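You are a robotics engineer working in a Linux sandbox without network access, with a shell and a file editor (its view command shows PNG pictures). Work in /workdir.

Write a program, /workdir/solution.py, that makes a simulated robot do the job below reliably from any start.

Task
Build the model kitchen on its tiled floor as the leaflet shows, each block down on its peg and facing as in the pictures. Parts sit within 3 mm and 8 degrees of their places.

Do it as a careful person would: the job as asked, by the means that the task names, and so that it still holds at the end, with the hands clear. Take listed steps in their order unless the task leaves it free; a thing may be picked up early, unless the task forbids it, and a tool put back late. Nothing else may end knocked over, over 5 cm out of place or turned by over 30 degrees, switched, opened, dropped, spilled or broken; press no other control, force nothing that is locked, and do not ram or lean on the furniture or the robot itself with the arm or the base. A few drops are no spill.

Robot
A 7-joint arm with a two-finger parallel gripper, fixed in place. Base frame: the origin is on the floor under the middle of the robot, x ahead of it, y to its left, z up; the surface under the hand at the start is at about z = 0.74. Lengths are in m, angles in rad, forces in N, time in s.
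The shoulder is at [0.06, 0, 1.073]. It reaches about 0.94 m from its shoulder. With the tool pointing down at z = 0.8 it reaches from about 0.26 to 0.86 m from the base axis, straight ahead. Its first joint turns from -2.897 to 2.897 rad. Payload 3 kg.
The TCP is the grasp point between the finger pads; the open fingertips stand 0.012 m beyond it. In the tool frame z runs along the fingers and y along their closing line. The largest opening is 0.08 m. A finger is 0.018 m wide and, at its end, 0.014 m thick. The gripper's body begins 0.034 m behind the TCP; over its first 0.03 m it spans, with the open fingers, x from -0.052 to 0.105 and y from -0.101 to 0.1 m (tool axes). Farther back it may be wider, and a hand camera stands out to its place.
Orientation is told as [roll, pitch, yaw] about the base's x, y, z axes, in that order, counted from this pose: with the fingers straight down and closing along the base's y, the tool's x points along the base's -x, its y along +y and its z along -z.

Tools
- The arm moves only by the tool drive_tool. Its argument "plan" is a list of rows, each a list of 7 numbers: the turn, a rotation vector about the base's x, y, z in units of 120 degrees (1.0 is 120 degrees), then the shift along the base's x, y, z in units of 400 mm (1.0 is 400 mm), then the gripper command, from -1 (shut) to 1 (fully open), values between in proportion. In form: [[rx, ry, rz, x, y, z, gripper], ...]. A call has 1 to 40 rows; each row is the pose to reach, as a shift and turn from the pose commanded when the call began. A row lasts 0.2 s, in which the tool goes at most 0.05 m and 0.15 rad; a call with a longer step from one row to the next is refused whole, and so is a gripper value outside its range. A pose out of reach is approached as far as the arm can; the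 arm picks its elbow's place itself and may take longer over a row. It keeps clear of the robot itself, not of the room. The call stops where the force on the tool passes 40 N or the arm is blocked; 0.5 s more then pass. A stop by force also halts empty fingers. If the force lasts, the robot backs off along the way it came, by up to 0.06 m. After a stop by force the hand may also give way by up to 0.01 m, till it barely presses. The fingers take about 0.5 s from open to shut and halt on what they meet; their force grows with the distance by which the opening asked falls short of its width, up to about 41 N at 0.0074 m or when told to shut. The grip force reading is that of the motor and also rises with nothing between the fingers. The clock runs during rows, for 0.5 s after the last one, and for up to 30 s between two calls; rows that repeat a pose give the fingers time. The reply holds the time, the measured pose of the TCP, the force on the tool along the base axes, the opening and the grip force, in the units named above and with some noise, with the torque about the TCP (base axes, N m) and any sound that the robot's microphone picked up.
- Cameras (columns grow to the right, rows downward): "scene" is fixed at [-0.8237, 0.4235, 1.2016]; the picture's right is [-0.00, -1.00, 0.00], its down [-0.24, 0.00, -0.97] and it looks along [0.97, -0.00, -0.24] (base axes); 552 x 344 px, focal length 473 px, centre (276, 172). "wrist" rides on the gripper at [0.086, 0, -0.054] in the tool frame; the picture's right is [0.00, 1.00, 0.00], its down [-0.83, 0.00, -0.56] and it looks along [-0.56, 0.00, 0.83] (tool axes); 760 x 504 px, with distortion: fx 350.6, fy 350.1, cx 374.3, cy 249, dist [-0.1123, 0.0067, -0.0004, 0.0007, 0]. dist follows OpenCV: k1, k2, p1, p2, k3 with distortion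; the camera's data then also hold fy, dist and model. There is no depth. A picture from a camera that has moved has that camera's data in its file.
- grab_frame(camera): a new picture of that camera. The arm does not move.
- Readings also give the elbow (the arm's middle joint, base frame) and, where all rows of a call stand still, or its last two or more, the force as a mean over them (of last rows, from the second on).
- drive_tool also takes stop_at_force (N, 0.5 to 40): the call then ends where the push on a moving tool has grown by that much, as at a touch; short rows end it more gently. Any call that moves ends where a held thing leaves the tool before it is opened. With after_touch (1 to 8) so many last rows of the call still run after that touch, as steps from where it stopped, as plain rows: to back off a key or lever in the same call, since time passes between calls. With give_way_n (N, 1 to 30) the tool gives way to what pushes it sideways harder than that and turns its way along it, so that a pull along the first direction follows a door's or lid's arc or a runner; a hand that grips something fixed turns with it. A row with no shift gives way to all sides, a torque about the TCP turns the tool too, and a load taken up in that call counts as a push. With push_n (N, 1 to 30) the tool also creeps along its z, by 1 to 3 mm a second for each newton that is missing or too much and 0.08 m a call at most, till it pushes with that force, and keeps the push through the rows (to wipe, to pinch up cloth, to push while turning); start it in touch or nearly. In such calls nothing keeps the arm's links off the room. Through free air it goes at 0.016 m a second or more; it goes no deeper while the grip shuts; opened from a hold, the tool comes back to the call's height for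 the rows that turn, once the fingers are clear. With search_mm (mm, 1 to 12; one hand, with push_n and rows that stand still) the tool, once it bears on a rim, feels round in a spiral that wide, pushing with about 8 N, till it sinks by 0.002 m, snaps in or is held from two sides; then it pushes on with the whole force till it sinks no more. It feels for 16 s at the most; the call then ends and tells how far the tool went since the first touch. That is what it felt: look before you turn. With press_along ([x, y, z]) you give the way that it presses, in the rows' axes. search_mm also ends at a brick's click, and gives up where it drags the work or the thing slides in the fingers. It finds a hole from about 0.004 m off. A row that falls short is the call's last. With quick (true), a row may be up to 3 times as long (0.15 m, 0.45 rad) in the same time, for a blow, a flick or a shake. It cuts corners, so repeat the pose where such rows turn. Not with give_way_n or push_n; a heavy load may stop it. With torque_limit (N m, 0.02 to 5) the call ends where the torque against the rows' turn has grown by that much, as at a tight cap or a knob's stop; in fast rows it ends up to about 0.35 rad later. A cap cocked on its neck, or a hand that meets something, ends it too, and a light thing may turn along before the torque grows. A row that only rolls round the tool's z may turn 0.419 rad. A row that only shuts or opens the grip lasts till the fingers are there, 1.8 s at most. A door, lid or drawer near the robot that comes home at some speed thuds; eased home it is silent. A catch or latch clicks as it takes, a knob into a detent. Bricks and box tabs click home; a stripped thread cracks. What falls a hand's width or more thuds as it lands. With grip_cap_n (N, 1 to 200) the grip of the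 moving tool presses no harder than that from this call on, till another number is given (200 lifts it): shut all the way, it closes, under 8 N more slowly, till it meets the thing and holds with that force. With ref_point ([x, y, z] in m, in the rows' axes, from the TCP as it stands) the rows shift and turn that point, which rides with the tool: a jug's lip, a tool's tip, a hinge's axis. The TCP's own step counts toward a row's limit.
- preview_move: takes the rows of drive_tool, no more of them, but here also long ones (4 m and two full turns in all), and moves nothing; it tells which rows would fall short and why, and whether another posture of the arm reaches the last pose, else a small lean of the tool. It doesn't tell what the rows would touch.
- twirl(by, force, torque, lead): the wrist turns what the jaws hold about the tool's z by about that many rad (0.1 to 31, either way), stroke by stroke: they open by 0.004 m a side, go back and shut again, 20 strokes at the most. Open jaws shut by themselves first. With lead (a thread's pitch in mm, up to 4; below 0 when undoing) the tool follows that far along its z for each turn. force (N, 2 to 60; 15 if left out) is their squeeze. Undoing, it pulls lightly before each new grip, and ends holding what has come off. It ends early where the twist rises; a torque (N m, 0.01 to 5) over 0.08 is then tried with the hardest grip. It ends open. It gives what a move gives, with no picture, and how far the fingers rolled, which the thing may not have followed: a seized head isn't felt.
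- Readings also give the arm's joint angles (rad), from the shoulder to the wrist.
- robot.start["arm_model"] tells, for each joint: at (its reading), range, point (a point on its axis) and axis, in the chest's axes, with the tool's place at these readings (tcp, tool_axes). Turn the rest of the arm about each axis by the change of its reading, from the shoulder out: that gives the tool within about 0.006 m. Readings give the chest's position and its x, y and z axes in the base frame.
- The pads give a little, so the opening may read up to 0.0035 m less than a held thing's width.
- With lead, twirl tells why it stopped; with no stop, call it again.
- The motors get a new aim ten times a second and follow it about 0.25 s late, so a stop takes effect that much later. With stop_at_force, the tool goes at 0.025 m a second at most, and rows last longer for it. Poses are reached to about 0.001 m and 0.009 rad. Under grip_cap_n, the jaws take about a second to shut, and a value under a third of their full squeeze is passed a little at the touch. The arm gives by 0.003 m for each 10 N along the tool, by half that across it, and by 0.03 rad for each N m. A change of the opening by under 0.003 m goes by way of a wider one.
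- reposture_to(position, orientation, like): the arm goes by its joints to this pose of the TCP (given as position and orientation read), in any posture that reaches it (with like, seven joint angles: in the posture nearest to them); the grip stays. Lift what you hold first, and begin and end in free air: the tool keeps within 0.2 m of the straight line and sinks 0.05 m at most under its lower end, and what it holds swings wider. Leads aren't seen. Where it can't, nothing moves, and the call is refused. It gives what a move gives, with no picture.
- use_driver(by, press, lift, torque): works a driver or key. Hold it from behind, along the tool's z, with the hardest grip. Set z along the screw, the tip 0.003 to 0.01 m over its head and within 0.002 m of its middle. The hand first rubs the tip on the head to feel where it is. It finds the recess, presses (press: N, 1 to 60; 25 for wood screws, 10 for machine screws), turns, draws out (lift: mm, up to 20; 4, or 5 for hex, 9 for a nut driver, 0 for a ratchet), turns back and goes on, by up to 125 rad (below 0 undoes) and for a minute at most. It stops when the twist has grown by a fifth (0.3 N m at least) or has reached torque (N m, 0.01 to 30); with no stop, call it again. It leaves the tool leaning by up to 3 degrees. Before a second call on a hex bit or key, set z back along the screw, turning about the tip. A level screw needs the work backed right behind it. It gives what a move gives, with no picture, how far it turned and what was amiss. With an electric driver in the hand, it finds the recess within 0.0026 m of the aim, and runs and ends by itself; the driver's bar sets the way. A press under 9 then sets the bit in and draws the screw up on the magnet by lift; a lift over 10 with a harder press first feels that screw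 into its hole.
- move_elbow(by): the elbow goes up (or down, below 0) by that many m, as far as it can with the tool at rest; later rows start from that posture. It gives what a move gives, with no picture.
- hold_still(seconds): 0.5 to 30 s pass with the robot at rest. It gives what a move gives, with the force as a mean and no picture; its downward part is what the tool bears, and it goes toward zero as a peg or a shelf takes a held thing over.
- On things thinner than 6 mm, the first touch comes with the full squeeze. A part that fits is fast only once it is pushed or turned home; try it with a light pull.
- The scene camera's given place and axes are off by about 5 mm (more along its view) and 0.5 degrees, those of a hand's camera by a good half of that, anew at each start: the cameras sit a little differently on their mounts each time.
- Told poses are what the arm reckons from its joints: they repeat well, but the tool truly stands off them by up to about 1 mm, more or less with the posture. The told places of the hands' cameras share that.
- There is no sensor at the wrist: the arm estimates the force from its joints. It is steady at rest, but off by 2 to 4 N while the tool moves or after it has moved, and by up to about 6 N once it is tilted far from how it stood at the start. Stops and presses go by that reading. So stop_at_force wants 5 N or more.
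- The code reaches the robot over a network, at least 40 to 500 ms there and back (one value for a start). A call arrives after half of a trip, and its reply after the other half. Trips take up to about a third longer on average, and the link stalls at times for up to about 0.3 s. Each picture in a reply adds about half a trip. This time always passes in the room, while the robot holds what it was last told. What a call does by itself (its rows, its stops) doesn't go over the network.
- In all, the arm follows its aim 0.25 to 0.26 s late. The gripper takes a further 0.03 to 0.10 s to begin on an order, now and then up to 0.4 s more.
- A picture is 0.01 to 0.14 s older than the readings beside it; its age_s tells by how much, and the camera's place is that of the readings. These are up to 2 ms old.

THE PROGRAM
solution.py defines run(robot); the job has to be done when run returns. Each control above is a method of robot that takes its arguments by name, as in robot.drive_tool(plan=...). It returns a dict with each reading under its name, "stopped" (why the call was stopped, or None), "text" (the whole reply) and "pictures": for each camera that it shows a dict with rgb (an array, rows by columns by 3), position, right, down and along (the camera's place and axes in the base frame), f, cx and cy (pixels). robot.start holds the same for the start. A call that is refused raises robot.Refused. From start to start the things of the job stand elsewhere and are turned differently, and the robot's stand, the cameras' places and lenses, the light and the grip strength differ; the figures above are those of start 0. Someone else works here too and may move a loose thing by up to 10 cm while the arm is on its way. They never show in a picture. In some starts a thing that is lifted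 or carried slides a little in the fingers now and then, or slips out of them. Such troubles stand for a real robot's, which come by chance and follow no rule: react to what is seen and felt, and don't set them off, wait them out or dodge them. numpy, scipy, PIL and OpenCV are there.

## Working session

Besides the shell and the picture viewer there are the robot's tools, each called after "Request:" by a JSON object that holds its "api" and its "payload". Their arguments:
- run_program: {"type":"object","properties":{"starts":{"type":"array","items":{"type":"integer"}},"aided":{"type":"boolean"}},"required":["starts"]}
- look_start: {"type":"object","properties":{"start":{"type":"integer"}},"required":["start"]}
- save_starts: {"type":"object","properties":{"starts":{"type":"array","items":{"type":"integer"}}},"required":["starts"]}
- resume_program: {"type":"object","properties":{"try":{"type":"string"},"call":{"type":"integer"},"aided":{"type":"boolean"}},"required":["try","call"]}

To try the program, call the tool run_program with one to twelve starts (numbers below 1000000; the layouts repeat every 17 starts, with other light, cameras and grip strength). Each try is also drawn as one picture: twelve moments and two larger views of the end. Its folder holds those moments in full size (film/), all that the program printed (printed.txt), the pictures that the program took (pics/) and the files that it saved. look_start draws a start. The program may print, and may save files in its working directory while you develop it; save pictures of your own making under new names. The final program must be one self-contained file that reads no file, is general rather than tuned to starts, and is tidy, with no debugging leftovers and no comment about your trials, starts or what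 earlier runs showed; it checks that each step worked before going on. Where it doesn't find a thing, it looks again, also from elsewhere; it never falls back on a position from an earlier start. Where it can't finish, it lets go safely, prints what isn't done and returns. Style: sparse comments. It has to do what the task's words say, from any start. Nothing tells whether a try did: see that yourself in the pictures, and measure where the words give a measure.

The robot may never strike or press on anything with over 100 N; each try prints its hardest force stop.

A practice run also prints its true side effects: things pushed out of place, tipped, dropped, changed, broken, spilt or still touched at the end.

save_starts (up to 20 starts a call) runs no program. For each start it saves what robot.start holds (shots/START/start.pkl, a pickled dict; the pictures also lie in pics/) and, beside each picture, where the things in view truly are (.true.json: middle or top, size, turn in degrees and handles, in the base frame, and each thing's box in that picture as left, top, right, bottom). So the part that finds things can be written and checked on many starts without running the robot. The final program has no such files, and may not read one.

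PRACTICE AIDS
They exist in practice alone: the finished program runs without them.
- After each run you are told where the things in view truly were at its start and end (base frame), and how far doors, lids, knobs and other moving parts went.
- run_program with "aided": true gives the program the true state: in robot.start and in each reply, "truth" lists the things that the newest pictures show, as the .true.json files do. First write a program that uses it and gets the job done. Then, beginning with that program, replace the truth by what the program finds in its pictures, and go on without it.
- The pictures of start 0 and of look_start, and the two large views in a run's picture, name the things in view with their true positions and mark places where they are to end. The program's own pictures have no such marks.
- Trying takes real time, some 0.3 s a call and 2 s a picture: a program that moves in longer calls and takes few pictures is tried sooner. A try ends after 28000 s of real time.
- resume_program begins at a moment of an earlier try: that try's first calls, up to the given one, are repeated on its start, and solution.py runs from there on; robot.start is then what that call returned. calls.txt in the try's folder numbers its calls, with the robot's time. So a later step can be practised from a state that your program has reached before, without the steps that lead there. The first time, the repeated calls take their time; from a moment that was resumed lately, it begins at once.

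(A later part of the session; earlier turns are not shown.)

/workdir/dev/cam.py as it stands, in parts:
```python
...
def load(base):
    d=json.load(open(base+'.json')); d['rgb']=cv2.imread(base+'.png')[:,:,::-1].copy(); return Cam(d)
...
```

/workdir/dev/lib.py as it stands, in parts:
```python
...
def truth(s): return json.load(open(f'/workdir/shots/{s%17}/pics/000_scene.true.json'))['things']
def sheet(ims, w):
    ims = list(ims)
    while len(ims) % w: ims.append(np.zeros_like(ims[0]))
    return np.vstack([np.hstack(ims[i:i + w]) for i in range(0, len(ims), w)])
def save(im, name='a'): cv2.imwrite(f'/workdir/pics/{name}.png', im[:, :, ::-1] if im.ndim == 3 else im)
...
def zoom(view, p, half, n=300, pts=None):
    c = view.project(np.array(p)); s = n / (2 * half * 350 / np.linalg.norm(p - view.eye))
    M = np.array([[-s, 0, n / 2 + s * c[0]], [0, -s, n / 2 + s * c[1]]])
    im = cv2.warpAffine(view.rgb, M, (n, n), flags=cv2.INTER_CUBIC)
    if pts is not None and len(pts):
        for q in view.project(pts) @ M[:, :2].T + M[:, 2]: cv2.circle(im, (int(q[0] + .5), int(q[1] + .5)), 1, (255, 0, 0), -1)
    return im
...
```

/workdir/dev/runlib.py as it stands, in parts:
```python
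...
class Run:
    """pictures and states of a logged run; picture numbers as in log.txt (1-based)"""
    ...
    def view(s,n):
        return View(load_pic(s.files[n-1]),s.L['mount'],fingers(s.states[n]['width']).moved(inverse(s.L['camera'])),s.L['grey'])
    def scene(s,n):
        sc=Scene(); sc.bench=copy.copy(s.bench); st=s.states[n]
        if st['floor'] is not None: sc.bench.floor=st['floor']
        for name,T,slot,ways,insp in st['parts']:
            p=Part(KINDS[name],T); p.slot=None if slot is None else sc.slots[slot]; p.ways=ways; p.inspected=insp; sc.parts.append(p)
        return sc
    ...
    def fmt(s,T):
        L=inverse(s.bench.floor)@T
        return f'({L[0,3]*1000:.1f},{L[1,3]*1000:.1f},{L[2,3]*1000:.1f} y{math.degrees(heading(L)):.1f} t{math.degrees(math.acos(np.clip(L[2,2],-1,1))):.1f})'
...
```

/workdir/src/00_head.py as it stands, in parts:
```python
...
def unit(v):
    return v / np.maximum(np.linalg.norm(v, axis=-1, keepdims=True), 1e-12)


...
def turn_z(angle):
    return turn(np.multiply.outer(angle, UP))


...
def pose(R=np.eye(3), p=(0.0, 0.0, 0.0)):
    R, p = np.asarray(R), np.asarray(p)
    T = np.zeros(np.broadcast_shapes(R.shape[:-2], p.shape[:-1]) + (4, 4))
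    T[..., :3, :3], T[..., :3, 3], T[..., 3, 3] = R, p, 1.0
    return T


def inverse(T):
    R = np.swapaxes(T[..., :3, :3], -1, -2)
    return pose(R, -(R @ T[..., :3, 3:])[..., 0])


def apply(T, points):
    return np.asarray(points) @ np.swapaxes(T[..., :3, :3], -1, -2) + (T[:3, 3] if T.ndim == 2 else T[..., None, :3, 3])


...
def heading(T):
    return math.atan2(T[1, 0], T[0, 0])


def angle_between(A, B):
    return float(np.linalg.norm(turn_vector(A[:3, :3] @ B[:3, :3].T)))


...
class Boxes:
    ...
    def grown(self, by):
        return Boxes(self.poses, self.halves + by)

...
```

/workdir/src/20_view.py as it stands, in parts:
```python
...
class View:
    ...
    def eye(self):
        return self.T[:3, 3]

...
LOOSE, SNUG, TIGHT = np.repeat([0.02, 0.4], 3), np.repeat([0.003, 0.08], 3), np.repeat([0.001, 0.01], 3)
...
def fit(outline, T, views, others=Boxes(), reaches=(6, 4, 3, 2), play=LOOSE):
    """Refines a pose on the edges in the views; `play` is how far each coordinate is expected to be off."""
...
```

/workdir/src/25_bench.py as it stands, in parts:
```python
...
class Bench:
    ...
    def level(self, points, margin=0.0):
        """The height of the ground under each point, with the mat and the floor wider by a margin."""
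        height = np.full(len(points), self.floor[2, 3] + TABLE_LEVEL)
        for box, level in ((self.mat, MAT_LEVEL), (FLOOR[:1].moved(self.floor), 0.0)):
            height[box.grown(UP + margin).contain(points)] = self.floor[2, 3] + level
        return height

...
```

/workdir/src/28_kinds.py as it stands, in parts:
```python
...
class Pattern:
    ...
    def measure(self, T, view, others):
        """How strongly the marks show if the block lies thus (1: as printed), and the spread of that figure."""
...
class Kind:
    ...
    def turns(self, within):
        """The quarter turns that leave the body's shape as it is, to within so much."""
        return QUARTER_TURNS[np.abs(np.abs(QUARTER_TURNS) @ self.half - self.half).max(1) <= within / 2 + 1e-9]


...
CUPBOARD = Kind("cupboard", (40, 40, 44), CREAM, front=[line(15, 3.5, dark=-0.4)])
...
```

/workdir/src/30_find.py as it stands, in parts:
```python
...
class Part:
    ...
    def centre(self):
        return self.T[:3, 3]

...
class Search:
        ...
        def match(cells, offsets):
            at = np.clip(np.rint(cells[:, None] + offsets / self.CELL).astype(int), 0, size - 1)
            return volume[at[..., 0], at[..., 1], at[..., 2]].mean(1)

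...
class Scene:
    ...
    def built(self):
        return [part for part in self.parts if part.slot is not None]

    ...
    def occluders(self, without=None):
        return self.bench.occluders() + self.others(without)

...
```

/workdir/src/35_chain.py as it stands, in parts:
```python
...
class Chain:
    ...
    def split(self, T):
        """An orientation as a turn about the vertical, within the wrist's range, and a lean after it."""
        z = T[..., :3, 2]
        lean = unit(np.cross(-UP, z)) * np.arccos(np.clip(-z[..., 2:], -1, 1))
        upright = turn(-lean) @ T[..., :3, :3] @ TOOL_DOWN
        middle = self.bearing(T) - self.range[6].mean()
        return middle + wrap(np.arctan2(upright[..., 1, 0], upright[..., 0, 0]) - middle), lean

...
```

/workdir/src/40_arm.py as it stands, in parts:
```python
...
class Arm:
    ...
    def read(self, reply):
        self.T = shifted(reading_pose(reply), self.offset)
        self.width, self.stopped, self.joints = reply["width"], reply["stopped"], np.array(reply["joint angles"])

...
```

View /workdir/pics/a.png

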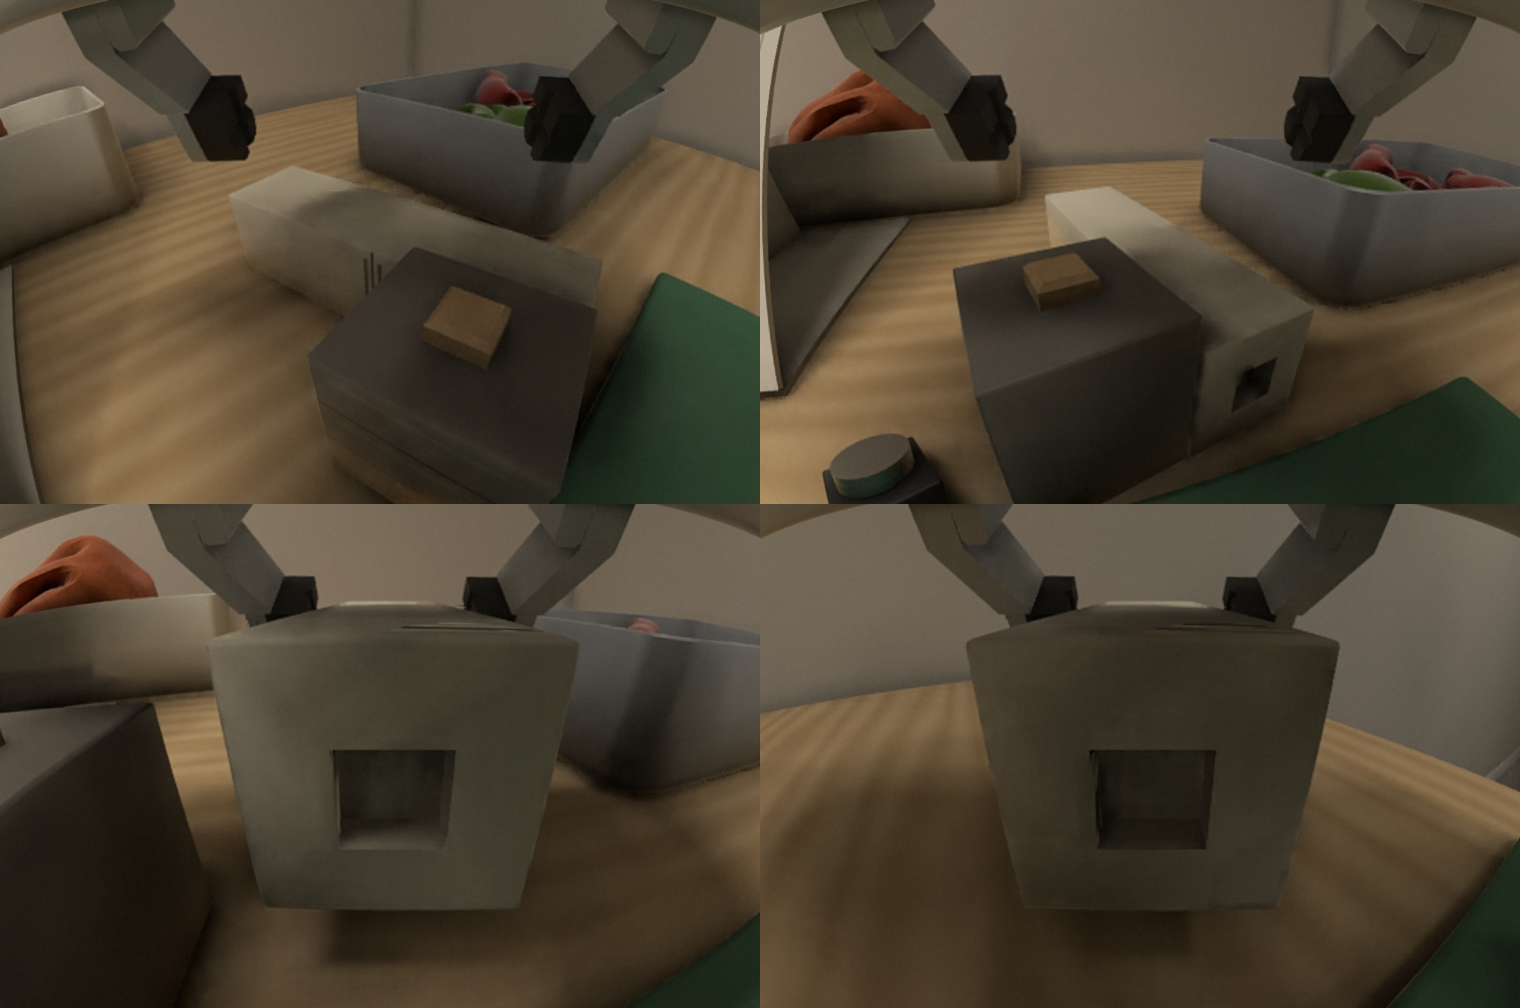

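```bash
cd /workdir; grep -n -E 'cupboard' runs/024_start63/log.txt | cut -c1-170; cat dev/show.py; cat src/20_view.py
```

```text
51:# <cupboard (-396.4,230.1,-2.7 y85.2 t1.1) riv8>
53:# <cupboard (-269.1,256.6,-1.9 y136.5 t88.6) riv4>
384:# absent <cupboard (-269.1,256.6,-1.9 y136.5 t88.6) riv4>   => False 0.42 0.46
441:# inspect <cupboard (-269.1,256.6,-1.9 y136.5 t88.6) riv4>
446:#     orient cupboard [-0.   0.   6.8  7.   7.7]
452:#     orient cupboard [-0.   3.6 10.4 11.3 17.6]
458:#     orient cupboard [-0.   8.1 11.3 14.  26.6]
464:#     orient cupboard [-0.   9.4 12.6 15.2 31.1]
465:# take <cupboard (-269.6,255.4,-2.5 y136.8 t0.3) riv0> grasp(w40 c0.95 at[  0. -12.   6.] z[ 0. -0. -1.] x[ 0.  1. -0.])
489:# misfit <cupboard (-36.5,62.0,125.0 y-0.0 t0.0) riv0>  => (-36.5,62.8,125.5 y-0.7 t1.2) 0.7025 0.0016 
490:# inspect <cupboard (-396.4,230.1,-2.7 y85.2 t1.1) riv8>
495:#     orient cupboard [-0.   6.3  6.5 11.7 18.3]
500:#     orient cupboard [-0.   6.3 11.5 17.2 23. ]
507:#     orient cupboard [-0.  11.3 11.5 17.2 32.7]
508:# take <cupboard (-396.4,230.0,-2.5 y86.3 t0.3) riv0> grasp(w40 c1.00 at[-7.  0.  9.] z[ 0.26  0.   -0.97] x[1.  0.  0.3])
531:# misfit <cupboard (77.5,62.0,125.0 y-0.0 t0.0) riv0>  => (77.7,62.1,125.0 y0.6 t0.5) 0.8366 0.0007 
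890:# misfit <cupboard (-36.5,62.0,125.0 y-0.0 t0.0) riv0>  => (-36.2,62.7,125.0 y-0.5 t0.5) 0.7623 0.0011 
891:# misfit <cupboard (77.5,62.0,125.0 y-0.0 t0.0) riv0>  => (77.1,61.3,125.3 y-0.5 t0.6) 0.8196 0.0013 
# usage: show.py RUN KIND half n1 n2 ... : zoom on a part (held or in the scene) with the believed outline
exec(open("/workdir/dev/runlib.py").read())
R=Run(sys.argv[1]); kind=KINDS[sys.argv[2]]; half=float(sys.argv[3]); ims=[]
for n in map(int,sys.argv[4:]):
    v=R.view(n); st=R.states[n]; nx=R.states.get(n+1,st); sc=R.scene(n)
    if st['held']==kind.name: T=v.told@inverse(R.L['camera'])@(nx['hold'] if nx['hold'] is not None else st['hold'])
    else:
        ps=[p for p in sc.parts if p.kind is kind] or [p for p in R.scene(n+1).parts if p.kind is kind]
        T=min(ps,key=lambda p:distance(p.T,st['T'])).T
    a=zoom(v,T[:3,3],half,300); cv2.putText(a,f'{sys.argv[1][4:]} {n}',(4,16),0,.5,(255,0,0),1)
    ims.append(np.vstack([a,zoom(v,T[:3,3],half,300,outline_pts(v,kind,T))]))
save(sheet(ims,min(5,len(ims))),os.environ.get('O','a'))


# ---------------------------------------------------------------- pictures

HIDDEN, THING, WOOD, MAT = range(4)
WOOD_HUE, MAT_HUE = (0.073, -0.173), (-0.37, -0.153)


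def tint(rgb):
    """Red and blue against green, as logarithms, and the logarithm of green."""
    r, g, b = np.moveaxis(np.log(np.asarray(rgb, np.float32) + 6), -1, 0)
    return np.stack([r - g, b - g, g], -1)


def has_hue(tints, hue, least, aside):
    along = tints[..., :2] @ np.float32(hue) / np.dot(hue, hue)
    return (along > least) & (along < 2.3) & (np.abs(tints[..., :2] @ unit(np.float32([-hue[1], hue[0]]))) < aside)


class View:
    """A picture with its camera. `mount` corrects the told place of the camera; `grey` is the tiled floor's tint."""

    def __init__(self, picture, mount=np.eye(4), blind=Boxes(), grey=None):
        self.rgb, self.grey = np.ascontiguousarray(picture["rgb"], dtype=np.uint8), grey
        axes = Rotation.from_matrix(np.array([picture["right"], picture["down"], picture["along"]]).T).as_matrix()
        self.told = pose(axes, picture["position"])
        self.T = self.told @ mount
        self.focal = np.array([picture["f"], picture.get("fy", picture["f"])])
        self.centre = np.array([picture["cx"], picture["cy"]])
        self.dist = np.array(picture.get("dist", np.zeros(5)), dtype=float)
        self.size = np.array(self.rgb.shape[1::-1])
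        self.free = cv2.circle(np.zeros(self.rgb.shape[:2], np.uint8), self.centre.astype(int), int(1.17 * self.focal[0]), 1, -1)
        self.free[self.silhouette(blind.moved(self.told))] = 0

    @property
    def eye(self):
        return self.T[:3, 3]

    def within(self, frame):
        """The same picture, for points that are given in another frame."""
        view = copy.copy(self)
        view.T = inverse(frame) @ self.T
        return view

    def project(self, points):
        q = (points - self.eye) @ self.T[:3, :3]
        depth = np.maximum(q[..., 2], 1e-4)
        x, y = np.clip(q[..., 0] / depth, -4, 4), np.clip(q[..., 1] / depth, -4, 4)
        k1, k2, p1, p2, k3 = self.dist
        r2 = np.minimum(x * x + y * y, 2.6)
        gain = 1 + r2 * (k1 + r2 * (k2 + r2 * k3)) + 2 * (p1 * y + p2 * x)
        return np.stack([x * gain + p2 * r2, y * gain + p1 * r2], -1) * self.focal + self.centre

    def slope(self, points):
        """How the pixel of each point changes as the point moves: (n, 2, 3)."""
        uv = self.project(points[:, None] + np.vstack([np.zeros(3), np.eye(3) * 1e-5]))
        return np.swapaxes(uv[:, 1:] - uv[:, :1], 1, 2) / 1e-5

    def rays(self, uv):
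        K = np.array([[self.focal[0], 0, self.centre[0]], [0, self.focal[1], self.centre[1]], [0, 0, 1]])
        xy = cv2.undistortPointsIter(np.reshape(uv, (-1, 1, 2)).astype(float), K, self.dist, None, None, (3, 30, 1e-6))
        return np.column_stack([xy[:, 0], np.ones(len(xy))]) @ self.T[:3, :3].T

    def on_level(self, uv, z):
        rays = self.rays(uv)
        return self.eye + rays * ((z - self.eye[2]) / np.minimum(rays[:, 2], -1e-3))[:, None]

    def silhouette(self, boxes):
        mask = np.zeros(self.rgb.shape[:2], np.uint8)
        for box in boxes.corners().reshape(-1, 8, 3):
            outline = self.project((box[:, None] + box).reshape(-1, 3) / 2)
            cv2.fillConvexPoly(mask, cv2.convexHull(np.clip(outline, -3000, 3000).astype(np.int32)), 1)
        return mask > 0

    def lookup(self, image, uv):
        """The image's values at the nearest pixels, and 0 outside of it."""
        u, v = (uv[..., 0] + 0.5).astype(np.int32), (uv[..., 1] + 0.5).astype(np.int32)
        inside = (u >= 4) & (v >= 4) & (u < self.size[0] - 4) & (v < self.size[1] - 4)
        values = image[v * inside, u * inside]
        return values * inside.reshape(inside.shape + (1,) * (image.ndim - 2))

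    def shows(self, uv):
        return self.lookup(self.free, uv) > 0

    def colours(self, uv):
        grid = np.reshape(uv, (len(uv), -1, 2)).astype(np.float32)
        values = cv2.remap(self.rgb, grid, None, cv2.INTER_LINEAR, borderMode=cv2.BORDER_REPLICATE)
        return values.reshape(uv.shape[:-1] + (3,)).astype(np.float32)

    def flattened(self, T, xs, ys):
        """The picture laid onto the plane z = 0 of a frame, and where it shows that plane."""
        uv = self.project(apply(T, grid(xs, ys, [0.0])[:, :, 0]))
        return self.colours(uv), self.shows(uv)

    def tints(self):
        return (tint(cv2.GaussianBlur(self.rgb.astype(np.float32), (0, 0), 1.0)) - self.grey).astype(np.float16)

    def cover(self):
        """Each pixel as HIDDEN by the hand, taken by a THING, or bare WOOD or MAT."""
        tints = self.tints.astype(np.float32)
        return np.uint8(np.select([has_hue(tints, WOOD_HUE, 0.6, 0.1), has_hue(tints, MAT_HUE, 0.55, 0.13)], [WOOD, MAT], THING) * self.free)

    def edge_map(self):
        """At half size, for six directions: how near each pixel is to an edge that runs that way."""
        image = cv2.GaussianBlur(self.rgb.astype(np.float32), (0, 0), 1.1)
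        image = np.log(image + 30)
        dx, dy = cv2.Sobel(image, -1, 1, 0), cv2.Sobel(image, -1, 0, 1)
        xx, yy, xy = (dx * dx).sum(2), (dy * dy).sum(2), (dx * dy).sum(2)
        power, angle = xx + yy, 0.5 * np.arctan2(2 * xy, xx - yy)
        crest = cv2.Canny(*(np.int16(1000 * np.sqrt(power) * f(angle)) for f in (np.cos, np.sin)), 60, 110, L2gradient=True)
        near_thing = cv2.dilate(cv2.morphologyEx(np.uint8(self.cover == THING), cv2.MORPH_OPEN, np.ones((3, 3))), np.ones((5, 5)))
        strength = 255 * power / (power + 0.035) * (crest > 0) * self.free * (0.35 + 0.65 * near_thing)
        layers = []
        for k in range(6):
            layer = np.uint8(strength * (np.abs(np.sin(angle - k * math.pi / 6)) > 0.92))
            for radius in range(7):
                shape = cv2.getStructuringElement(cv2.MORPH_CROSS if radius % 2 else cv2.MORPH_RECT, (3, 3))
                layer = np.maximum(layer, cv2.subtract(cv2.dilate(layer, shape), 30))
            layers.append(np.where(self.free, np.maximum(layer, 1), 0)[::2, ::2])
        return np.pad(np.array(layers), ((0, 0), (1, 1), (1, 1)))

    def find_edges(self, points, tangents, thin, reach):
        """Searches across each model edge for an edge (or a thin dark line) in the picture.

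        Returns the offsets in pixels, their strengths and how the offsets change as the points move."""
        uv, slope = self.project(points), self.slope(points)
        along = unit((slope @ tangents[..., None])[..., 0])
        across = along[:, ::-1] * (-1, 1)
        steps = np.arange(-math.ceil(reach) - 3, math.ceil(reach) + 4)
        strip = (uv[:, None, None] + steps[:, None, None] * across[:, None, None]
                 + np.array([-2.0, 0.0, 2.0])[:, None] * along[:, None, None])
        profile = self.colours(strip).sum(2) / 3
        level = profile[:, 2:-2].sum(2) / 3
        contrast = np.linalg.norm(profile[:, 3:-1] - profile[:, 1:-3], axis=2)
        dip = np.maximum((profile[:, 4:] + profile[:, :-4]).sum(2) / 3 - 2 * level, 0)
        contrast = np.where(thin[:, None], dip, contrast)
        left, middle, right = contrast[:, :-2], contrast[:, 1:-1], contrast[:, 2:]
        offset = steps[3:-3] + np.clip(0.5 * (right - left) / np.maximum(2 * middle - left - right, 1e-6), -0.5, 0.5)
        ratio = (middle / (level[:, 1:-1] + 40) / 0.09) ** 2
        strength = ratio / (1 + ratio) * (middle >= left) * (middle >= right) * (np.abs(offset) <= reach)
        best = np.argmax(strength * ratio ** 0.1 * np.exp(-(offset / reach) ** 2), axis=1)
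        rows = np.arange(len(best))
        return offset[rows, best], strength[rows, best], (across[:, None] @ slope)[:, 0]


class Outline:
    """Sample points along the edges of a shape, with the faces that meet there. Round things show only their silhouettes."""

    def __init__(self, boxes, spacing, lines=(), tubes=(), core=Boxes()):
        segments = []
        for T, half in zip(boxes.poses, boxes.halves):
            for a in range(3):
                for s, t in itertools.product((-1, 1), repeat=2):
                    n1, n2 = s * T[:3, (a + 1) % 3], t * T[:3, (a + 2) % 3]
                    middle = T[:3, 3] + n1 * half[(a + 1) % 3] + n2 * half[(a + 2) % 3]
                    if half[a] > 3.1 * MM:
                        segments.append((middle, T[:3, a] * half[a], n1, n2, False, False))
        for start, end, normal, thin in lines:
            segments.append((np.add(start, end) * MM / 2, np.subtract(end, start) * MM / 2, normal, normal, thin, False))
        for start, end, radius in tubes:
            middle, half = np.add(start, end) * MM / 2, np.subtract(end, start) * MM / 2
            normals = turn(np.outer(np.arange(25) * math.pi / 12, unit(half))) @ (1, 0, 0)
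            segments += [(middle + radius * MM * normals[k], half, normals[k - 1], normals[k + 1], False, True) for k in range(1, 24, 2)]
        rows = []
        for middle, half, *traits in segments:
            length = np.linalg.norm(half)
            n = max(2, round(2 * length / spacing))
            rows += [(middle + half * (1 - min(0.3, MM / length)) * ((2 * k + 1) / n - 1), half / length, *traits) for k in range(n)]
        self.points, self.tangents, self.n1, self.n2, self.thin, self.smooth = (np.array(column) for column in zip(*rows))
        self.solid, self.size = (boxes + core).grown(-0.3 * MM), len(rows) - 0.75 * self.smooth.sum()

    def near(self, point, radius):
        outline, kept = copy.copy(self), np.linalg.norm(self.points - point, axis=1) < radius
        for name in ("points", "tangents", "n1", "n2", "thin", "smooth"):
            setattr(outline, name, getattr(self, name)[kept])
        return outline

    def visible(self, view, T, others=Boxes()):
        """Indices of the samples in sight, and which of those lie on the silhouette."""
        eye = apply(inverse(T), view.eye)
        sight = unit(eye - self.points)
        a, b = (sight * self.n1).sum(1), (sight * self.n2).sum(1)
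        front, back = np.maximum(a, b), np.minimum(a, b)
        facing = np.where(self.smooth, front * back < 0, (front > 0.1) & (np.abs(back - 0.05) > 0.05))
        index = np.flatnonzero(facing & view.shows(view.project(apply(T, self.points))))
        if len(index):
            index = index[~(self.solid + others.moved(inverse(T))).hide(eye, self.points[index] + sight[index] * 0.6 * MM)]
        return index, back[index] < 0


def edge_rows(outline, T, view, index, reach, about):
    """Weighted linear equations for a small motion of T that brings its edges onto the picture's."""
    points = apply(T, outline.points[index])
    offset, strength, slope = view.find_edges(points, outline.tangents[index] @ T[:3, :3].T, outline.thin[index], reach)
    return np.hstack([slope, np.cross(points - about, slope)]), offset, strength


def robust_step(J, offset, strength, scale, stiffness, pull):
    """Solves J step = offset, outliers aside, against springs that pull the step towards `pull`."""
    step = np.zeros(J.shape[1])
    for spread in (2.0, 1.3, 1.0, 1.0):
        weighted = J.T * (strength / (1 + ((offset - J @ step) / (scale * spread)) ** 2) ** 2)
        step = np.linalg.solve(weighted @ J + np.diag(stiffness), weighted @ offset + stiffness * pull)
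    return step


LOOSE, SNUG, TIGHT = np.repeat([0.02, 0.4], 3), np.repeat([0.003, 0.08], 3), np.repeat([0.001, 0.01], 3)
SLIDING = np.array([1, 1, 0.01, 0.01, 0.01, 1])


def fit(outline, T, views, others=Boxes(), reaches=(6, 4, 3, 2), play=LOOSE):
    """Refines a pose on the edges in the views; `play` is how far each coordinate is expected to be off."""
    about = apply(T, outline.points.mean(0))
    total = np.zeros(6)
    for reach in reaches:
        seen = [(view, outline.visible(view, T, others)[0]) for view in views]
        rows = [edge_rows(outline, T, view, index, reach, about + total[:3]) for view, index in seen if len(index)]
        if not rows:
            break
        J, offset, strength = (np.concatenate(column) for column in zip(*rows))
        step = robust_step(J, offset, strength, 0.4 * reach, (0.5 * reach / play) ** 2, -total)
        T = twisted(T, step, about + total[:3])
        total += step
    return T


def agreement(outline, T, views, others=Boxes(), reach=1.5):
    """The share of the edges in sight that the pictures bear out, and how much of them is in sight."""
    found = expected = 0.0
    for view in views:
        index, silhouette = outline.visible(view, T, others)
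        if len(index):
            _, offset, strength = edge_rows(outline, T, view, index, reach + 0.5, T[:3, 3])
            weight = np.where(silhouette, 1.0, 0.5)
            found += weight @ (strength * np.exp(-0.5 * (offset / reach) ** 2))
            expected += weight.sum()
    return found / (expected + 1.0), expected


def support(outline, T, views, others):
    """Like the agreement, but higher for a pose that accounts for more edges."""
    share, amount = agreement(outline, T, views, others)
    return 1.6 * (share - 0.3) * amount / outline.size


BOX_EDGES = np.array([(i, j) for i, j in itertools.combinations(range(8), 2) if np.abs(CORNERS[i] - CORNERS[j]).sum() == 2])
EDGE_MIDDLES = CORNERS[BOX_EDGES].mean(1)


def rough_score(half, views, poses):
    """For many poses of a box: how much of its edges lies near edges in the pictures."""
    if len(poses) > 3000:
        return np.concatenate([rough_score(half, views, poses[i:i + 3000]) for i in range(0, len(poses), 3000)])
    points = apply(poses, np.vstack([CORNERS, EDGE_MIDDLES]) * half)
    found, expected = np.zeros(len(poses)), np.full(len(poses), 30.0)
    for view in views:
        eye = ((view.eye - poses[:, None, :3, 3]) @ poses[:, :3, :3]).astype(np.float32)
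        faces = ((eye * np.float32(EDGE_MIDDLES) > half) @ np.ones(3, np.float32))
        uv = np.float32(view.project(points) / 2 + 1.5)
        first, middle, last = uv[:, BOX_EDGES[:, 0]], uv[:, 8:], uv[:, BOX_EDGES[:, 1]]
        du, dv = np.moveaxis(last - first, -1, 0)
        weight = np.minimum(np.hypot(du, dv), 45) * np.float32([0, 1, 0.5])[faces.astype(int)]
        layer = np.rint(np.arctan2(dv, du) * (6 / math.pi) + 12).astype(np.int32) % 6
        _, rows, columns = view.edge_map.shape
        for at in (0.75 * first + 0.25 * middle, 0.25 * first + 0.75 * middle, 0.25 * last + 0.75 * middle, 0.75 * last + 0.25 * middle):
            u, v = np.clip(at[..., 0], 0, columns - 1).astype(np.int32), np.clip(at[..., 1], 0, rows - 1).astype(np.int32)
            near = view.edge_map.take((layer * rows + v) * columns + u)
            found += (weight * near).sum(1) / 255
            expected += (weight * (near > 0)).sum(1)
    return found / expected


def climb(score, half, poses, spread, rounds=7, tries=40):
    """Moves each pose of a box to where its score is higher, by random steps that shrink."""
    random = np.random.default_rng(0)
    for k in range(rounds):
        steps = random.normal(size=(len(poses), tries, 6)) * np.repeat(spread, 3) * 0.76 ** k * (random.random((len(poses), tries, 6)) < 0.6)
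        steps[:, 0] = 0
        pivots = apply(poses, random.uniform(-1, 1, (tries, 3)) * half)
        R = turn(steps[..., 3:].reshape(-1, 3)).reshape(len(poses), tries, 3, 3)
        moved = pose(R, pivots + steps[..., :3] - (R @ pivots[..., None])[..., 0]) @ poses[:, None]
        scores = score(moved.reshape(-1, 4, 4)).reshape(len(poses), tries)
        poses = moved[np.arange(len(poses)), scores.argmax(1)]
    return poses, scores.max(1)
```

```bash
cd /workdir; sed -n 441,468p runs/024_start63/log.txt | cut -c1-140 | grep -E 'pic|orient'; cat > /tmp/t.py <<'E'
exec(open('dev/runlib.py').read())
import re
r=Run('024_start63'); L=open(r.dir+'/log.txt').read().split('\n')
ns=[int(m.group(1)) for l in L[440:470] for m in [re.search(r'pic (\d+)',l)] if m]
print(ns)
sc=r.scene(ns[4]); p=min([p for p in sc.parts if p.kind is CUPBOARD],key=lambda p:np.linalg.norm(apply(inverse(sc.bench.floor),p.centre)-(-.269,.256,0)))
ims=[]
for n in ns[:5]:
    v=r.view(n); im=zoom(v,p.centre,0.045,380); im=np.uint8(np.clip(im*(200/np.percentile(im,98)),0,255)); cv2.putText(im,str(n),(5,20),0,.7,(255,255,0),2); ims.append(im)
    o=sc.occluders(p)
    T=fit(CUPBOARD.plain,p.T,[v],o,(3,2),TIGHT)
    print(n,[np.round(CUPBOARD.patterns[0].measure(T@pose(turn_z(k*math.pi/2)),v,o) or (0,0),2) for k in range(4)],np.round(apply(inverse(p.T),v.eye),2))
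save(sheet(ims,3))
E
python3 /tmp/t.py
```

```text
  272 pic 77
#     orient cupboard [-0.   0.   6.8  7.   7.7]
  275 pic 78
#     orient cupboard [-0.   3.6 10.4 11.3 17.6]
  278 pic 79
#     orient cupboard [-0.   8.1 11.3 14.  26.6]
  281 pic 80
#     orient cupboard [-0.   9.4 12.6 15.2 31.1]
  283 pic 81
[77, 78, 79, 80, 81]
77 [array([0, 0]), array([0, 0]), array([0.09, 0.05]), array([0.15, 0.04])] [-0.08  0.09  0.09]
78 [array([0.47, 0.1 ]), array([0, 0]), array([0, 0]), array([0, 0])] [ 0.03 -0.07  0.14]
79 [array([0, 0]), array([0.12, 0.06]), array([0.17, 0.04]), array([0, 0])] [0.07 0.16 0.09]
80 [array([0.57, 0.23]), array([0, 0]), array([0, 0]), array([0, 0])] [-0.04 -0.1   0.22]
81 [array([0, 0]), array([0, 0]), array([0.18, 0.06]), array([0, 0])] [-0.    0.07  0.13]
```

View /workdir/pics/a.png

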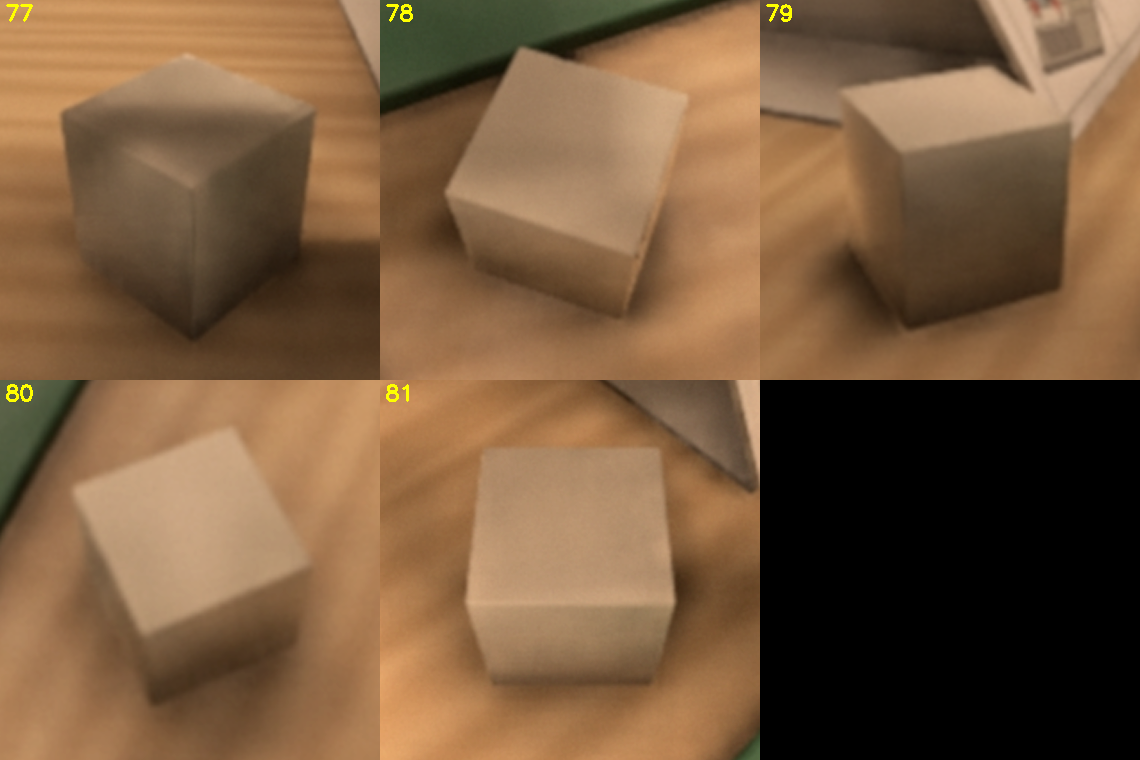

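```bash
cd /workdir; cat > /tmp/t.py <<'E'
exec(open('dev/runlib.py').read())
r=Run('024_start63')
fl=r.bench.floor
for t in truth(63):
    if 'top' in t['name'] or 'floor' in t['name']: print(t['name'],t.get('middle') or t.get('top'),t.get('turn'), (apply(inverse(fl),np.array(t.get('middle') or t.get('top')))*1000).round(), math.degrees(heading(fl)))
ims=[]
for n in range(82,len(r.files)+1):
    sc=r.scene(n); v=r.view(n)
    for p in sc.built():
        if p.kind is CUPBOARD:
            o=sc.occluders(p)
            T=fit(CUPBOARD.plain,p.T,[v],o,(5,3,2),TIGHT*2)
            m=CUPBOARD.patterns[0].measure(T,v,o)
            e=apply(inverse(p.T),v.eye)
            if m and m[1]<.12:
                print(n,r.fmt(p.T),np.round(m,2),e.round(2))
                im=zoom(v,p.centre,0.04,250); im=np.uint8(np.clip(im*(200/np.percentile(im,98)),0,255)); cv2.putText(im,f'{n} {m[0]:.2f} {m[1]:.2f}',(5,20),0,.6,(255,255,0),2); ims.append(im)
save(sheet(ims[:24],6))
E
python3 /tmp/t.py
```

```text
Traceback (most recent call last):
  File "/tmp/t.py", line 5, in <module>
    if 'top' in t['name'] or 'floor' in t['name']: print(t['name'],t.get('middle') or t.get('top'),t.get('turn'), (apply(inverse(fl),np.array(t.get('middle') or t.get('top')))*1000).round(), math.degrees(heading(fl)))
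                                                                                                                   ~~~~~^^^^^^^^^^^^^^^^^^^^^^^^^^^^^^^^^^^^^^^^^^^^^^^^^^^^^^^
  File "/workdir/src/00_head.py", line 64, in apply
    return np.asarray(points) @ np.swapaxes(T[..., :3, :3], -1, -2) + (T[:3, 3] if T.ndim == 2 else T[..., None, :3, 3])
           ~~~~~~~~~~~~~~~~~~~^~~~~~~~~~~~~~~~~~~~~~~~~~~~~~~~~~~~~
ValueError: matmul: Input operand 0 does not have enough dimensions (has 0, gufunc core with signature (n?,k),(k,m?)->(n?,m?) requires 1)
```

View /workdir/pics/a.png

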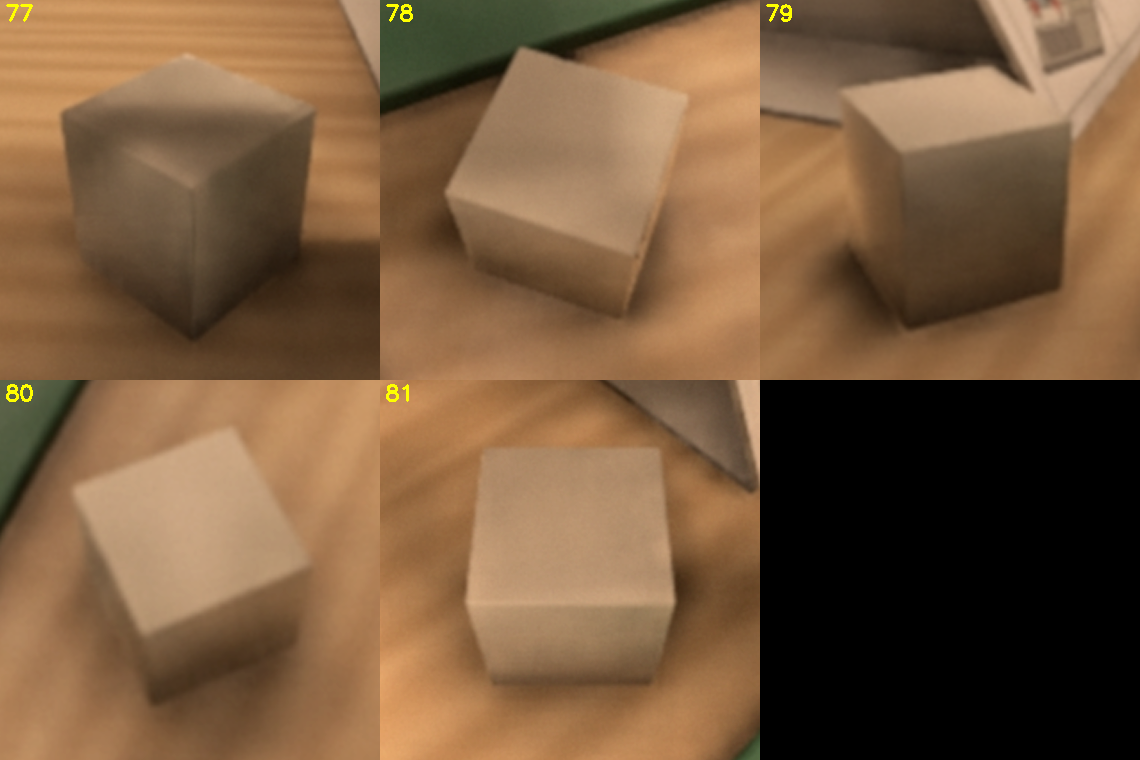

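```bash
cd /workdir; python3 - <<'E'
s=open('/tmp/t.py').read()
i=s.index("    if 'top' in"); j=s.index("ims=[]")
s=s[:i]+"    if 'top' in t['name'] or 'floor' in t['name']: print(t)\n"+s[j:]
open('/tmp/t.py','w').write(s)
E
python3 /tmp/t.py
```

```text
{'name': 'model floor', 'centre': [0.366, 0.338, 0.76], 'size': [0.29, 0.19, 0.021], 'yaw': -45.0, 'tilt': 0, 'foot_top_z': [0.75, 0.771], 'box': [250, 163, 380, 223]}
{'name': 'hob worktop block', 'centre': [0.006, 0.567, 0.758], 'size': [0.072, 0.04, 0.016], 'yaw': -30.0, 'tilt': 0, 'foot_top_z': [0.75, 0.766], 'box': [215, 272, 259, 310]}
{'name': 'top cupboard block', 'centre': [0.354, 0.709, 0.762], 'size': [0.04, 0.04, 0.044], 'yaw': -178.0, 'tilt': 0, 'foot_top_z': [0.74, 0.784], 'box': [147, 187, 168, 213]}
{'name': 'top cupboard block', 'centre': [0.247, 0.78, 0.762], 'size': [0.04, 0.04, 0.044], 'yaw': 41.0, 'tilt': 0, 'foot_top_z': [0.74, 0.784], 'box': [99, 208, 132, 240]}
107 (-36.5,62.0,125.0 y-0.0 t0.0) [0.52 0.08] [ 0.29 -0.15 -0.02]
121 (-36.5,62.0,125.0 y-0.0 t0.0) [1.2  0.08] [ 0.11 -0.19  0.06]
121 (77.5,62.0,125.0 y-0.0 t0.0) [1.82 0.05] [-0.01 -0.19  0.06]
124 (-36.5,62.0,125.0 y-0.0 t0.0) [0.64 0.07] [ 0.01 -0.2   0.06]
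124 (77.5,62.0,125.0 y-0.0 t0.0) [2.02 0.08] [-0.11 -0.2   0.06]
133 (77.5,62.0,125.0 y-0.0 t0.0) [1.69 0.05] [ 0.03 -0.11  0.06]
138 (-36.5,62.0,125.0 y-0.0 t0.0) [0.73 0.05] [ 0.14 -0.21  0.04]
138 (77.5,62.0,125.0 y-0.0 t0.0) [1.28 0.08] [ 0.03 -0.21  0.04]
147 (-36.5,62.0,125.0 y-0.0 t0.0) [0.65 0.09] [ 0.04 -0.19  0.15]
147 (77.5,62.0,125.0 y-0.0 t0.0) [0.96 0.07] [-0.08 -0.19  0.15]
148 (-36.5,62.0,125.0 y-0.0 t0.0) [0.33 0.1 ] [-0.09 -0.19  0.15]
148 (77.5,62.0,125.0 y-0.0 t0.0) [0.7  0.11] [-0.21 -0.19  0.15]
149 (-36.5,62.0,125.0 y-0.0 t0.0) [0.4  0.07] [ 0.17 -0.19  0.15]
149 (77.5,62.0,125.0 y-0.0 t0.0) [0.74 0.08] [ 0.05 -0.19  0.15]
```

View /workdir/pics/a.png

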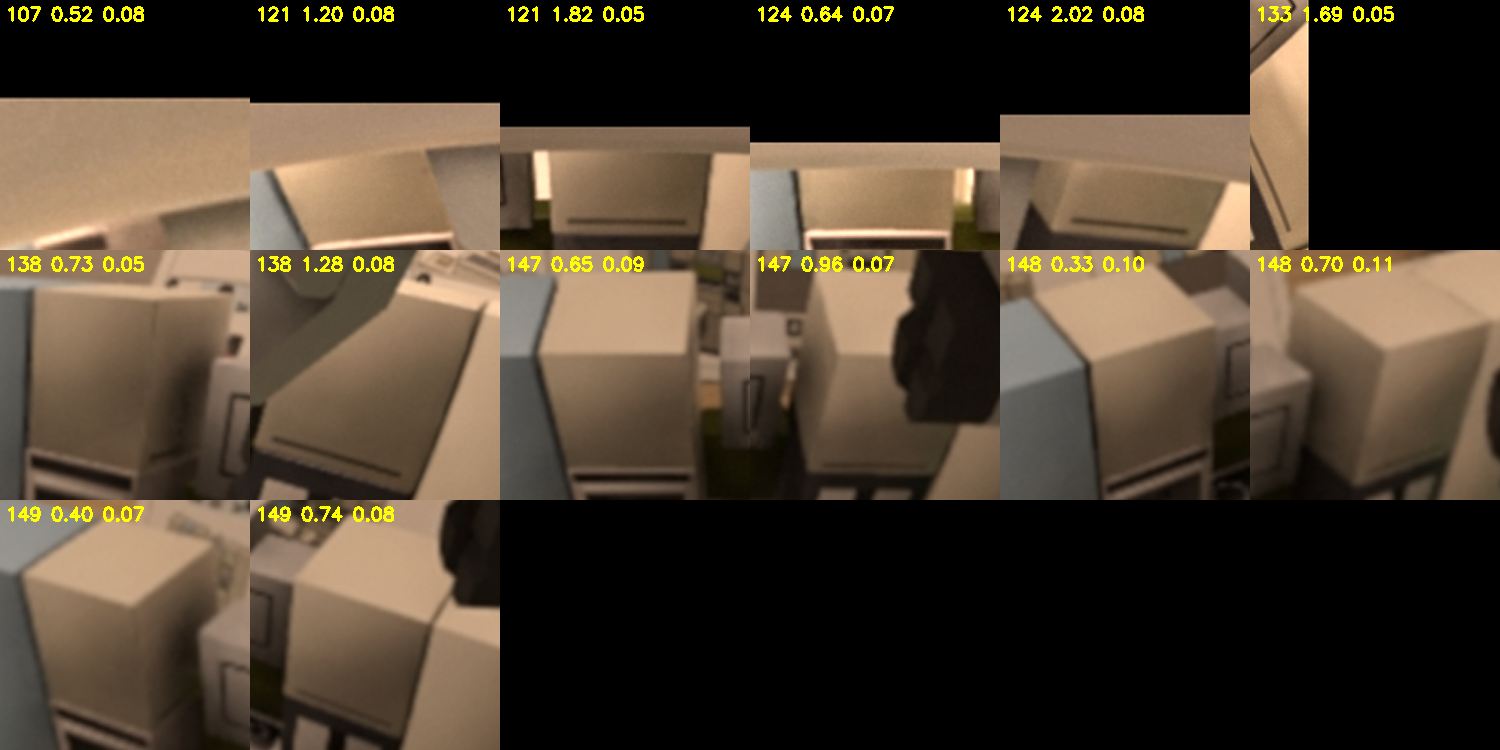

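```bash
cd /workdir; ls -d runs/01[345]_* runs/024_* | tr '\n' ' '; cat > dev/marks_data.py <<'E'
# collects, for every close inspection picture, the true pose of the block (as it was taken) -> /tmp/marks.pkl
exec(open('dev/runlib.py').read())
import re
out=[]
for d in sorted(glob.glob('runs/024_*')+glob.glob('runs/015_*')):
    name=d.split('/')[1]; r=Run(name); L=open(d+'/log.txt').read().split('\n')
    cur=None
    for l in L:
        m=re.match(r'# inspect <([a-z ]+) \(([-\d.]+),([-\d.]+)',l)
        if m: cur=(m.group(1),np.array([float(m.group(2)),float(m.group(3))])/1000,[]); continue
        m=re.search(r'pic (\d+)',l)
        if m and cur: cur[2].append(int(m.group(1)))
        if cur and (l.startswith('# take') or l.startswith('# !!') or l.startswith('# recover')):
            if l.startswith('# take <'+cur[0]) and cur[2] and cur[2][-1]+1 in r.states:
                sc=r.scene(cur[2][-1]+1)
                p=min([p for p in sc.parts if p.kind.name==cur[0]],key=lambda p:np.linalg.norm(apply(inverse(sc.bench.floor),p.centre)[:2]-cur[1]))
                T=p.T
                if name=='024_start63' and cur[0]=='cupboard' and abs(cur[1][0]+.269)<.01: T=T@pose(turn_z(1.5*math.pi))
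                if not p.rivals: out.append((name,cur[0],T,cur[2],cur[2][-1]+1,sc.parts.index(p)))
            cur=None
pickle.dump(out,open('/tmp/marks.pkl','wb')); print(len(out))
E
python3 dev/marks_data.py; cat > dev/marks.py <<'E'
exec(open('dev/runlib.py').read())
D=pickle.load(open('/tmp/marks.pkl','rb')); runs={}
want=sys.argv[1].split(',')
rows=[]
for name,kn,T,ns,n1,k in D:
    if kn not in want: continue
    r=runs.setdefault(name,None) or Run(name); runs[name]=r
    sc=r.scene(n1); p=sc.parts[k]; o=sc.occluders(p); kind=p.kind
    ground=sc.bench.level(p.centre[None])[0]-sc.bench.floor[2,3]
    s=''
    for n in ns:
        v=r.view(n); S=fit(kind.plain,T,[v],o,(3,2),TIGHT)
        for j,Q in enumerate(sorted(pose(kind.turns(0.004)),key=lambda Q:angle_between(Q,np.eye(4)))):
            if Q[2,2]<.9: continue
            m=kind.patterns[0].measure(S@Q,v,o.grown(.002))
            if m:
                e=unit(v.eye-p.centre); rows.append((kn,j==0,ground,*m,e[2]))
                s+=f" {'T' if j==0 else 'f'}{m[0]:.2f}±{m[1]:.2f}"
        s+=f' e{math.degrees(math.asin(e[2])):.0f}|'
    if len(sys.argv)>2: print(name[-2:],kn[:4],f'g{ground*1000:.0f} t{T[2,2]:.1f}',s)
for kn in want:
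  for true in (True,False):
    for wood in (True,False):
        a=np.array([r[3:5] for r in rows if r[0]==kn and r[1]==true and (r[2]<-.02)==wood and r[4]<.25])
        if len(a): print(kn,'true' if true else 'false','wood' if wood else 'mat',len(a),np.percentile(a[:,0],(0,5,25,50,75,95,100)).round(2),'spread',np.median(a[:,1]).round(2))
E
python3 dev/marks.py cupboard v
```

```text
runs/013_start0 runs/013_start5 runs/014_start1 runs/014_start10 runs/014_start11 runs/014_start2 runs/014_start3 runs/014_start4 runs/015_start35 runs/015_start37 runs/015_start40 runs/015_start41 runs/015_start42 runs/015_start44 runs/015_start45 runs/015_start47 runs/024_start51 runs/024_start52 runs/024_start54 runs/024_start55 runs/024_start56 runs/024_start58 runs/024_start60 runs/024_start62 runs/024_start63 runs/024_start65 runs/024_start66 runs/024_start67 365
35 cupb g-15 t1.0  f0.22±0.04 f0.22±0.05 e27| T0.34±0.05 f0.15±0.04 e36| T0.74±0.05 f0.20±0.03 e27|
35 cupb g-15 t1.0  f0.10±0.04 f0.28±0.03 e27| T0.18±0.05 f0.08±0.04 e36| T1.07±0.06 f0.16±0.03 e27|
40 cupb g-15 t1.0  f0.22±0.04 f0.29±0.03 e26| T0.84±0.09 f0.26±0.04 e26|
40 cupb g-25 t0.9  T0.99±0.07 f0.01±0.03 e47|
41 cupb g-15 t1.0  f0.17±0.04 f0.15±0.04 e36| T0.83±0.04 f0.17±0.03 e36|
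41 cupb g-15 t1.0  T1.31±0.06 f0.16±0.04 e26|
42 cupb g-15 t1.0  T0.56±0.04 f0.18±0.05 e37|
42 cupb g-25 t1.0  T1.04±0.04 f0.17±0.08 e37|
44 cupb g-15 t1.0  T1.53±0.05 f0.18±0.04 e28|
44 cupb g-25 t0.9  f-0.01±0.03 f0.01±0.04 e49| f0.07±0.05 f0.06±0.04 e38| f-0.11±0.08 e50| f0.02±0.12 f-0.15±0.07 e49| f0.04±0.07 f-0.10±0.08 e27|
45 cupb g-25 t0.9  T1.14±0.06 f0.05±0.05 e47|
45 cupb g-15 t1.0  T0.81±0.06 f0.21±0.03 e26|
47 cupb g-15 t1.0  f0.13±0.04 f0.06±0.03 e35| T0.53±0.10 f-0.06±0.08 e36|
47 cupb g-25 t1.0  T1.14±0.04 f0.12±0.04 e25|
51 cupb g-15 t1.0  f0.07±0.04 f0.13±0.04 e35| T0.40±0.05 f0.12±0.04 e35|
51 cupb g-15 t1.0  T1.71±0.04 f0.05±0.03 e26|
52 cupb g-15 t1.0  f0.13±0.05 f0.16±0.05 e26| T0.23±0.06 f0.20±0.04 e35| T1.45±0.05 f0.05±0.04 e36|
52 cupb g-15 t1.0  f0.17±0.05 f0.23±0.04 e25| T0.28±0.05 f0.12±0.04 e36| T1.01±0.06 f0.31±0.04 e25|
54 cupb g-15 t1.0  T0.94±0.06 f0.11±0.05 e36|
54 cupb g-15 t1.0  T1.67±0.06 f0.14±0.05 e36|
55 cupb g-15 t1.0  T0.95±0.04 f0.10±0.05 e38|
55 cupb g-25 t1.0  f0.05±0.04 f0.25±0.04 e37| T0.60±0.04 f0.10±0.04 e27|
56 cupb g-25 t0.5  T1.78±0.05 f-0.03±0.02 e36|
56 cupb g-15 t1.0  f-0.04±0.04 f0.09±0.03 e36| T1.19±0.08 f0.24±0.05 e25|
58 cupb g-15 t1.0  f0.12±0.04 f0.12±0.05 e35| T0.99±0.04 f0.17±0.04 e35|
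58 cupb g-15 t1.0  T1.54±0.06 f0.11±0.05 e25|
60 cupb g-15 t1.0  f0.05±0.05 f0.10±0.04 e26| T0.71±0.06 f0.22±0.05 e36|
60 cupb g-15 t1.0  T1.02±0.05 f-0.03±0.04 e36|
62 cupb g-25 t0.9  T1.35±0.06 f0.07±0.06 e48|
62 cupb g-15 t1.0  T1.00±0.07 f0.26±0.04 e26|
63 cupb g-25 t1.0  T0.15±0.04 f0.09±0.05 e37| f0.47±0.10 e63| f0.17±0.04 f0.12±0.06 e27| f0.57±0.23 e63|
63 cupb g-25 t1.0  T0.36±0.05 f-0.19±0.05 e37| f0.03±0.05 f0.08±0.05 e27| f-0.36±0.12 e63|
65 cupb g-15 t1.0  T1.65±0.06 f0.16±0.04 e26|
65 cupb g-25 t1.0  T0.86±0.06 f0.04±0.04 e36|
66 cupb g-15 t1.0  T1.53±0.06 f0.23±0.05 e28|
66 cupb g-25 t1.0  T0.54±0.04 f-0.66±0.68 e28|
67 cupb g-25 t1.0  f-0.08±0.03 f0.05±0.05 e36| T1.88±0.05 f1.06±0.55 e26|
67 cupb g-15 t-0.0  T1.33±0.05 e48|
67 cupb g-25 t1.0  T0.50±0.03 f0.11±0.12 e36|
cupboard true wood 13 [0.15 0.28 0.54 0.99 1.14 1.82 1.88] spread 0.05
cupboard true mat 29 [0.18 0.25 0.71 0.99 1.33 1.67 1.71] spread 0.06
cupboard false wood 31 [-0.36 -0.17  0.    0.05  0.11  0.36  0.57] spread 0.05
cupboard false mat 50 [-0.06  0.01  0.1   0.15  0.2   0.27  0.31] spread 0.04
```

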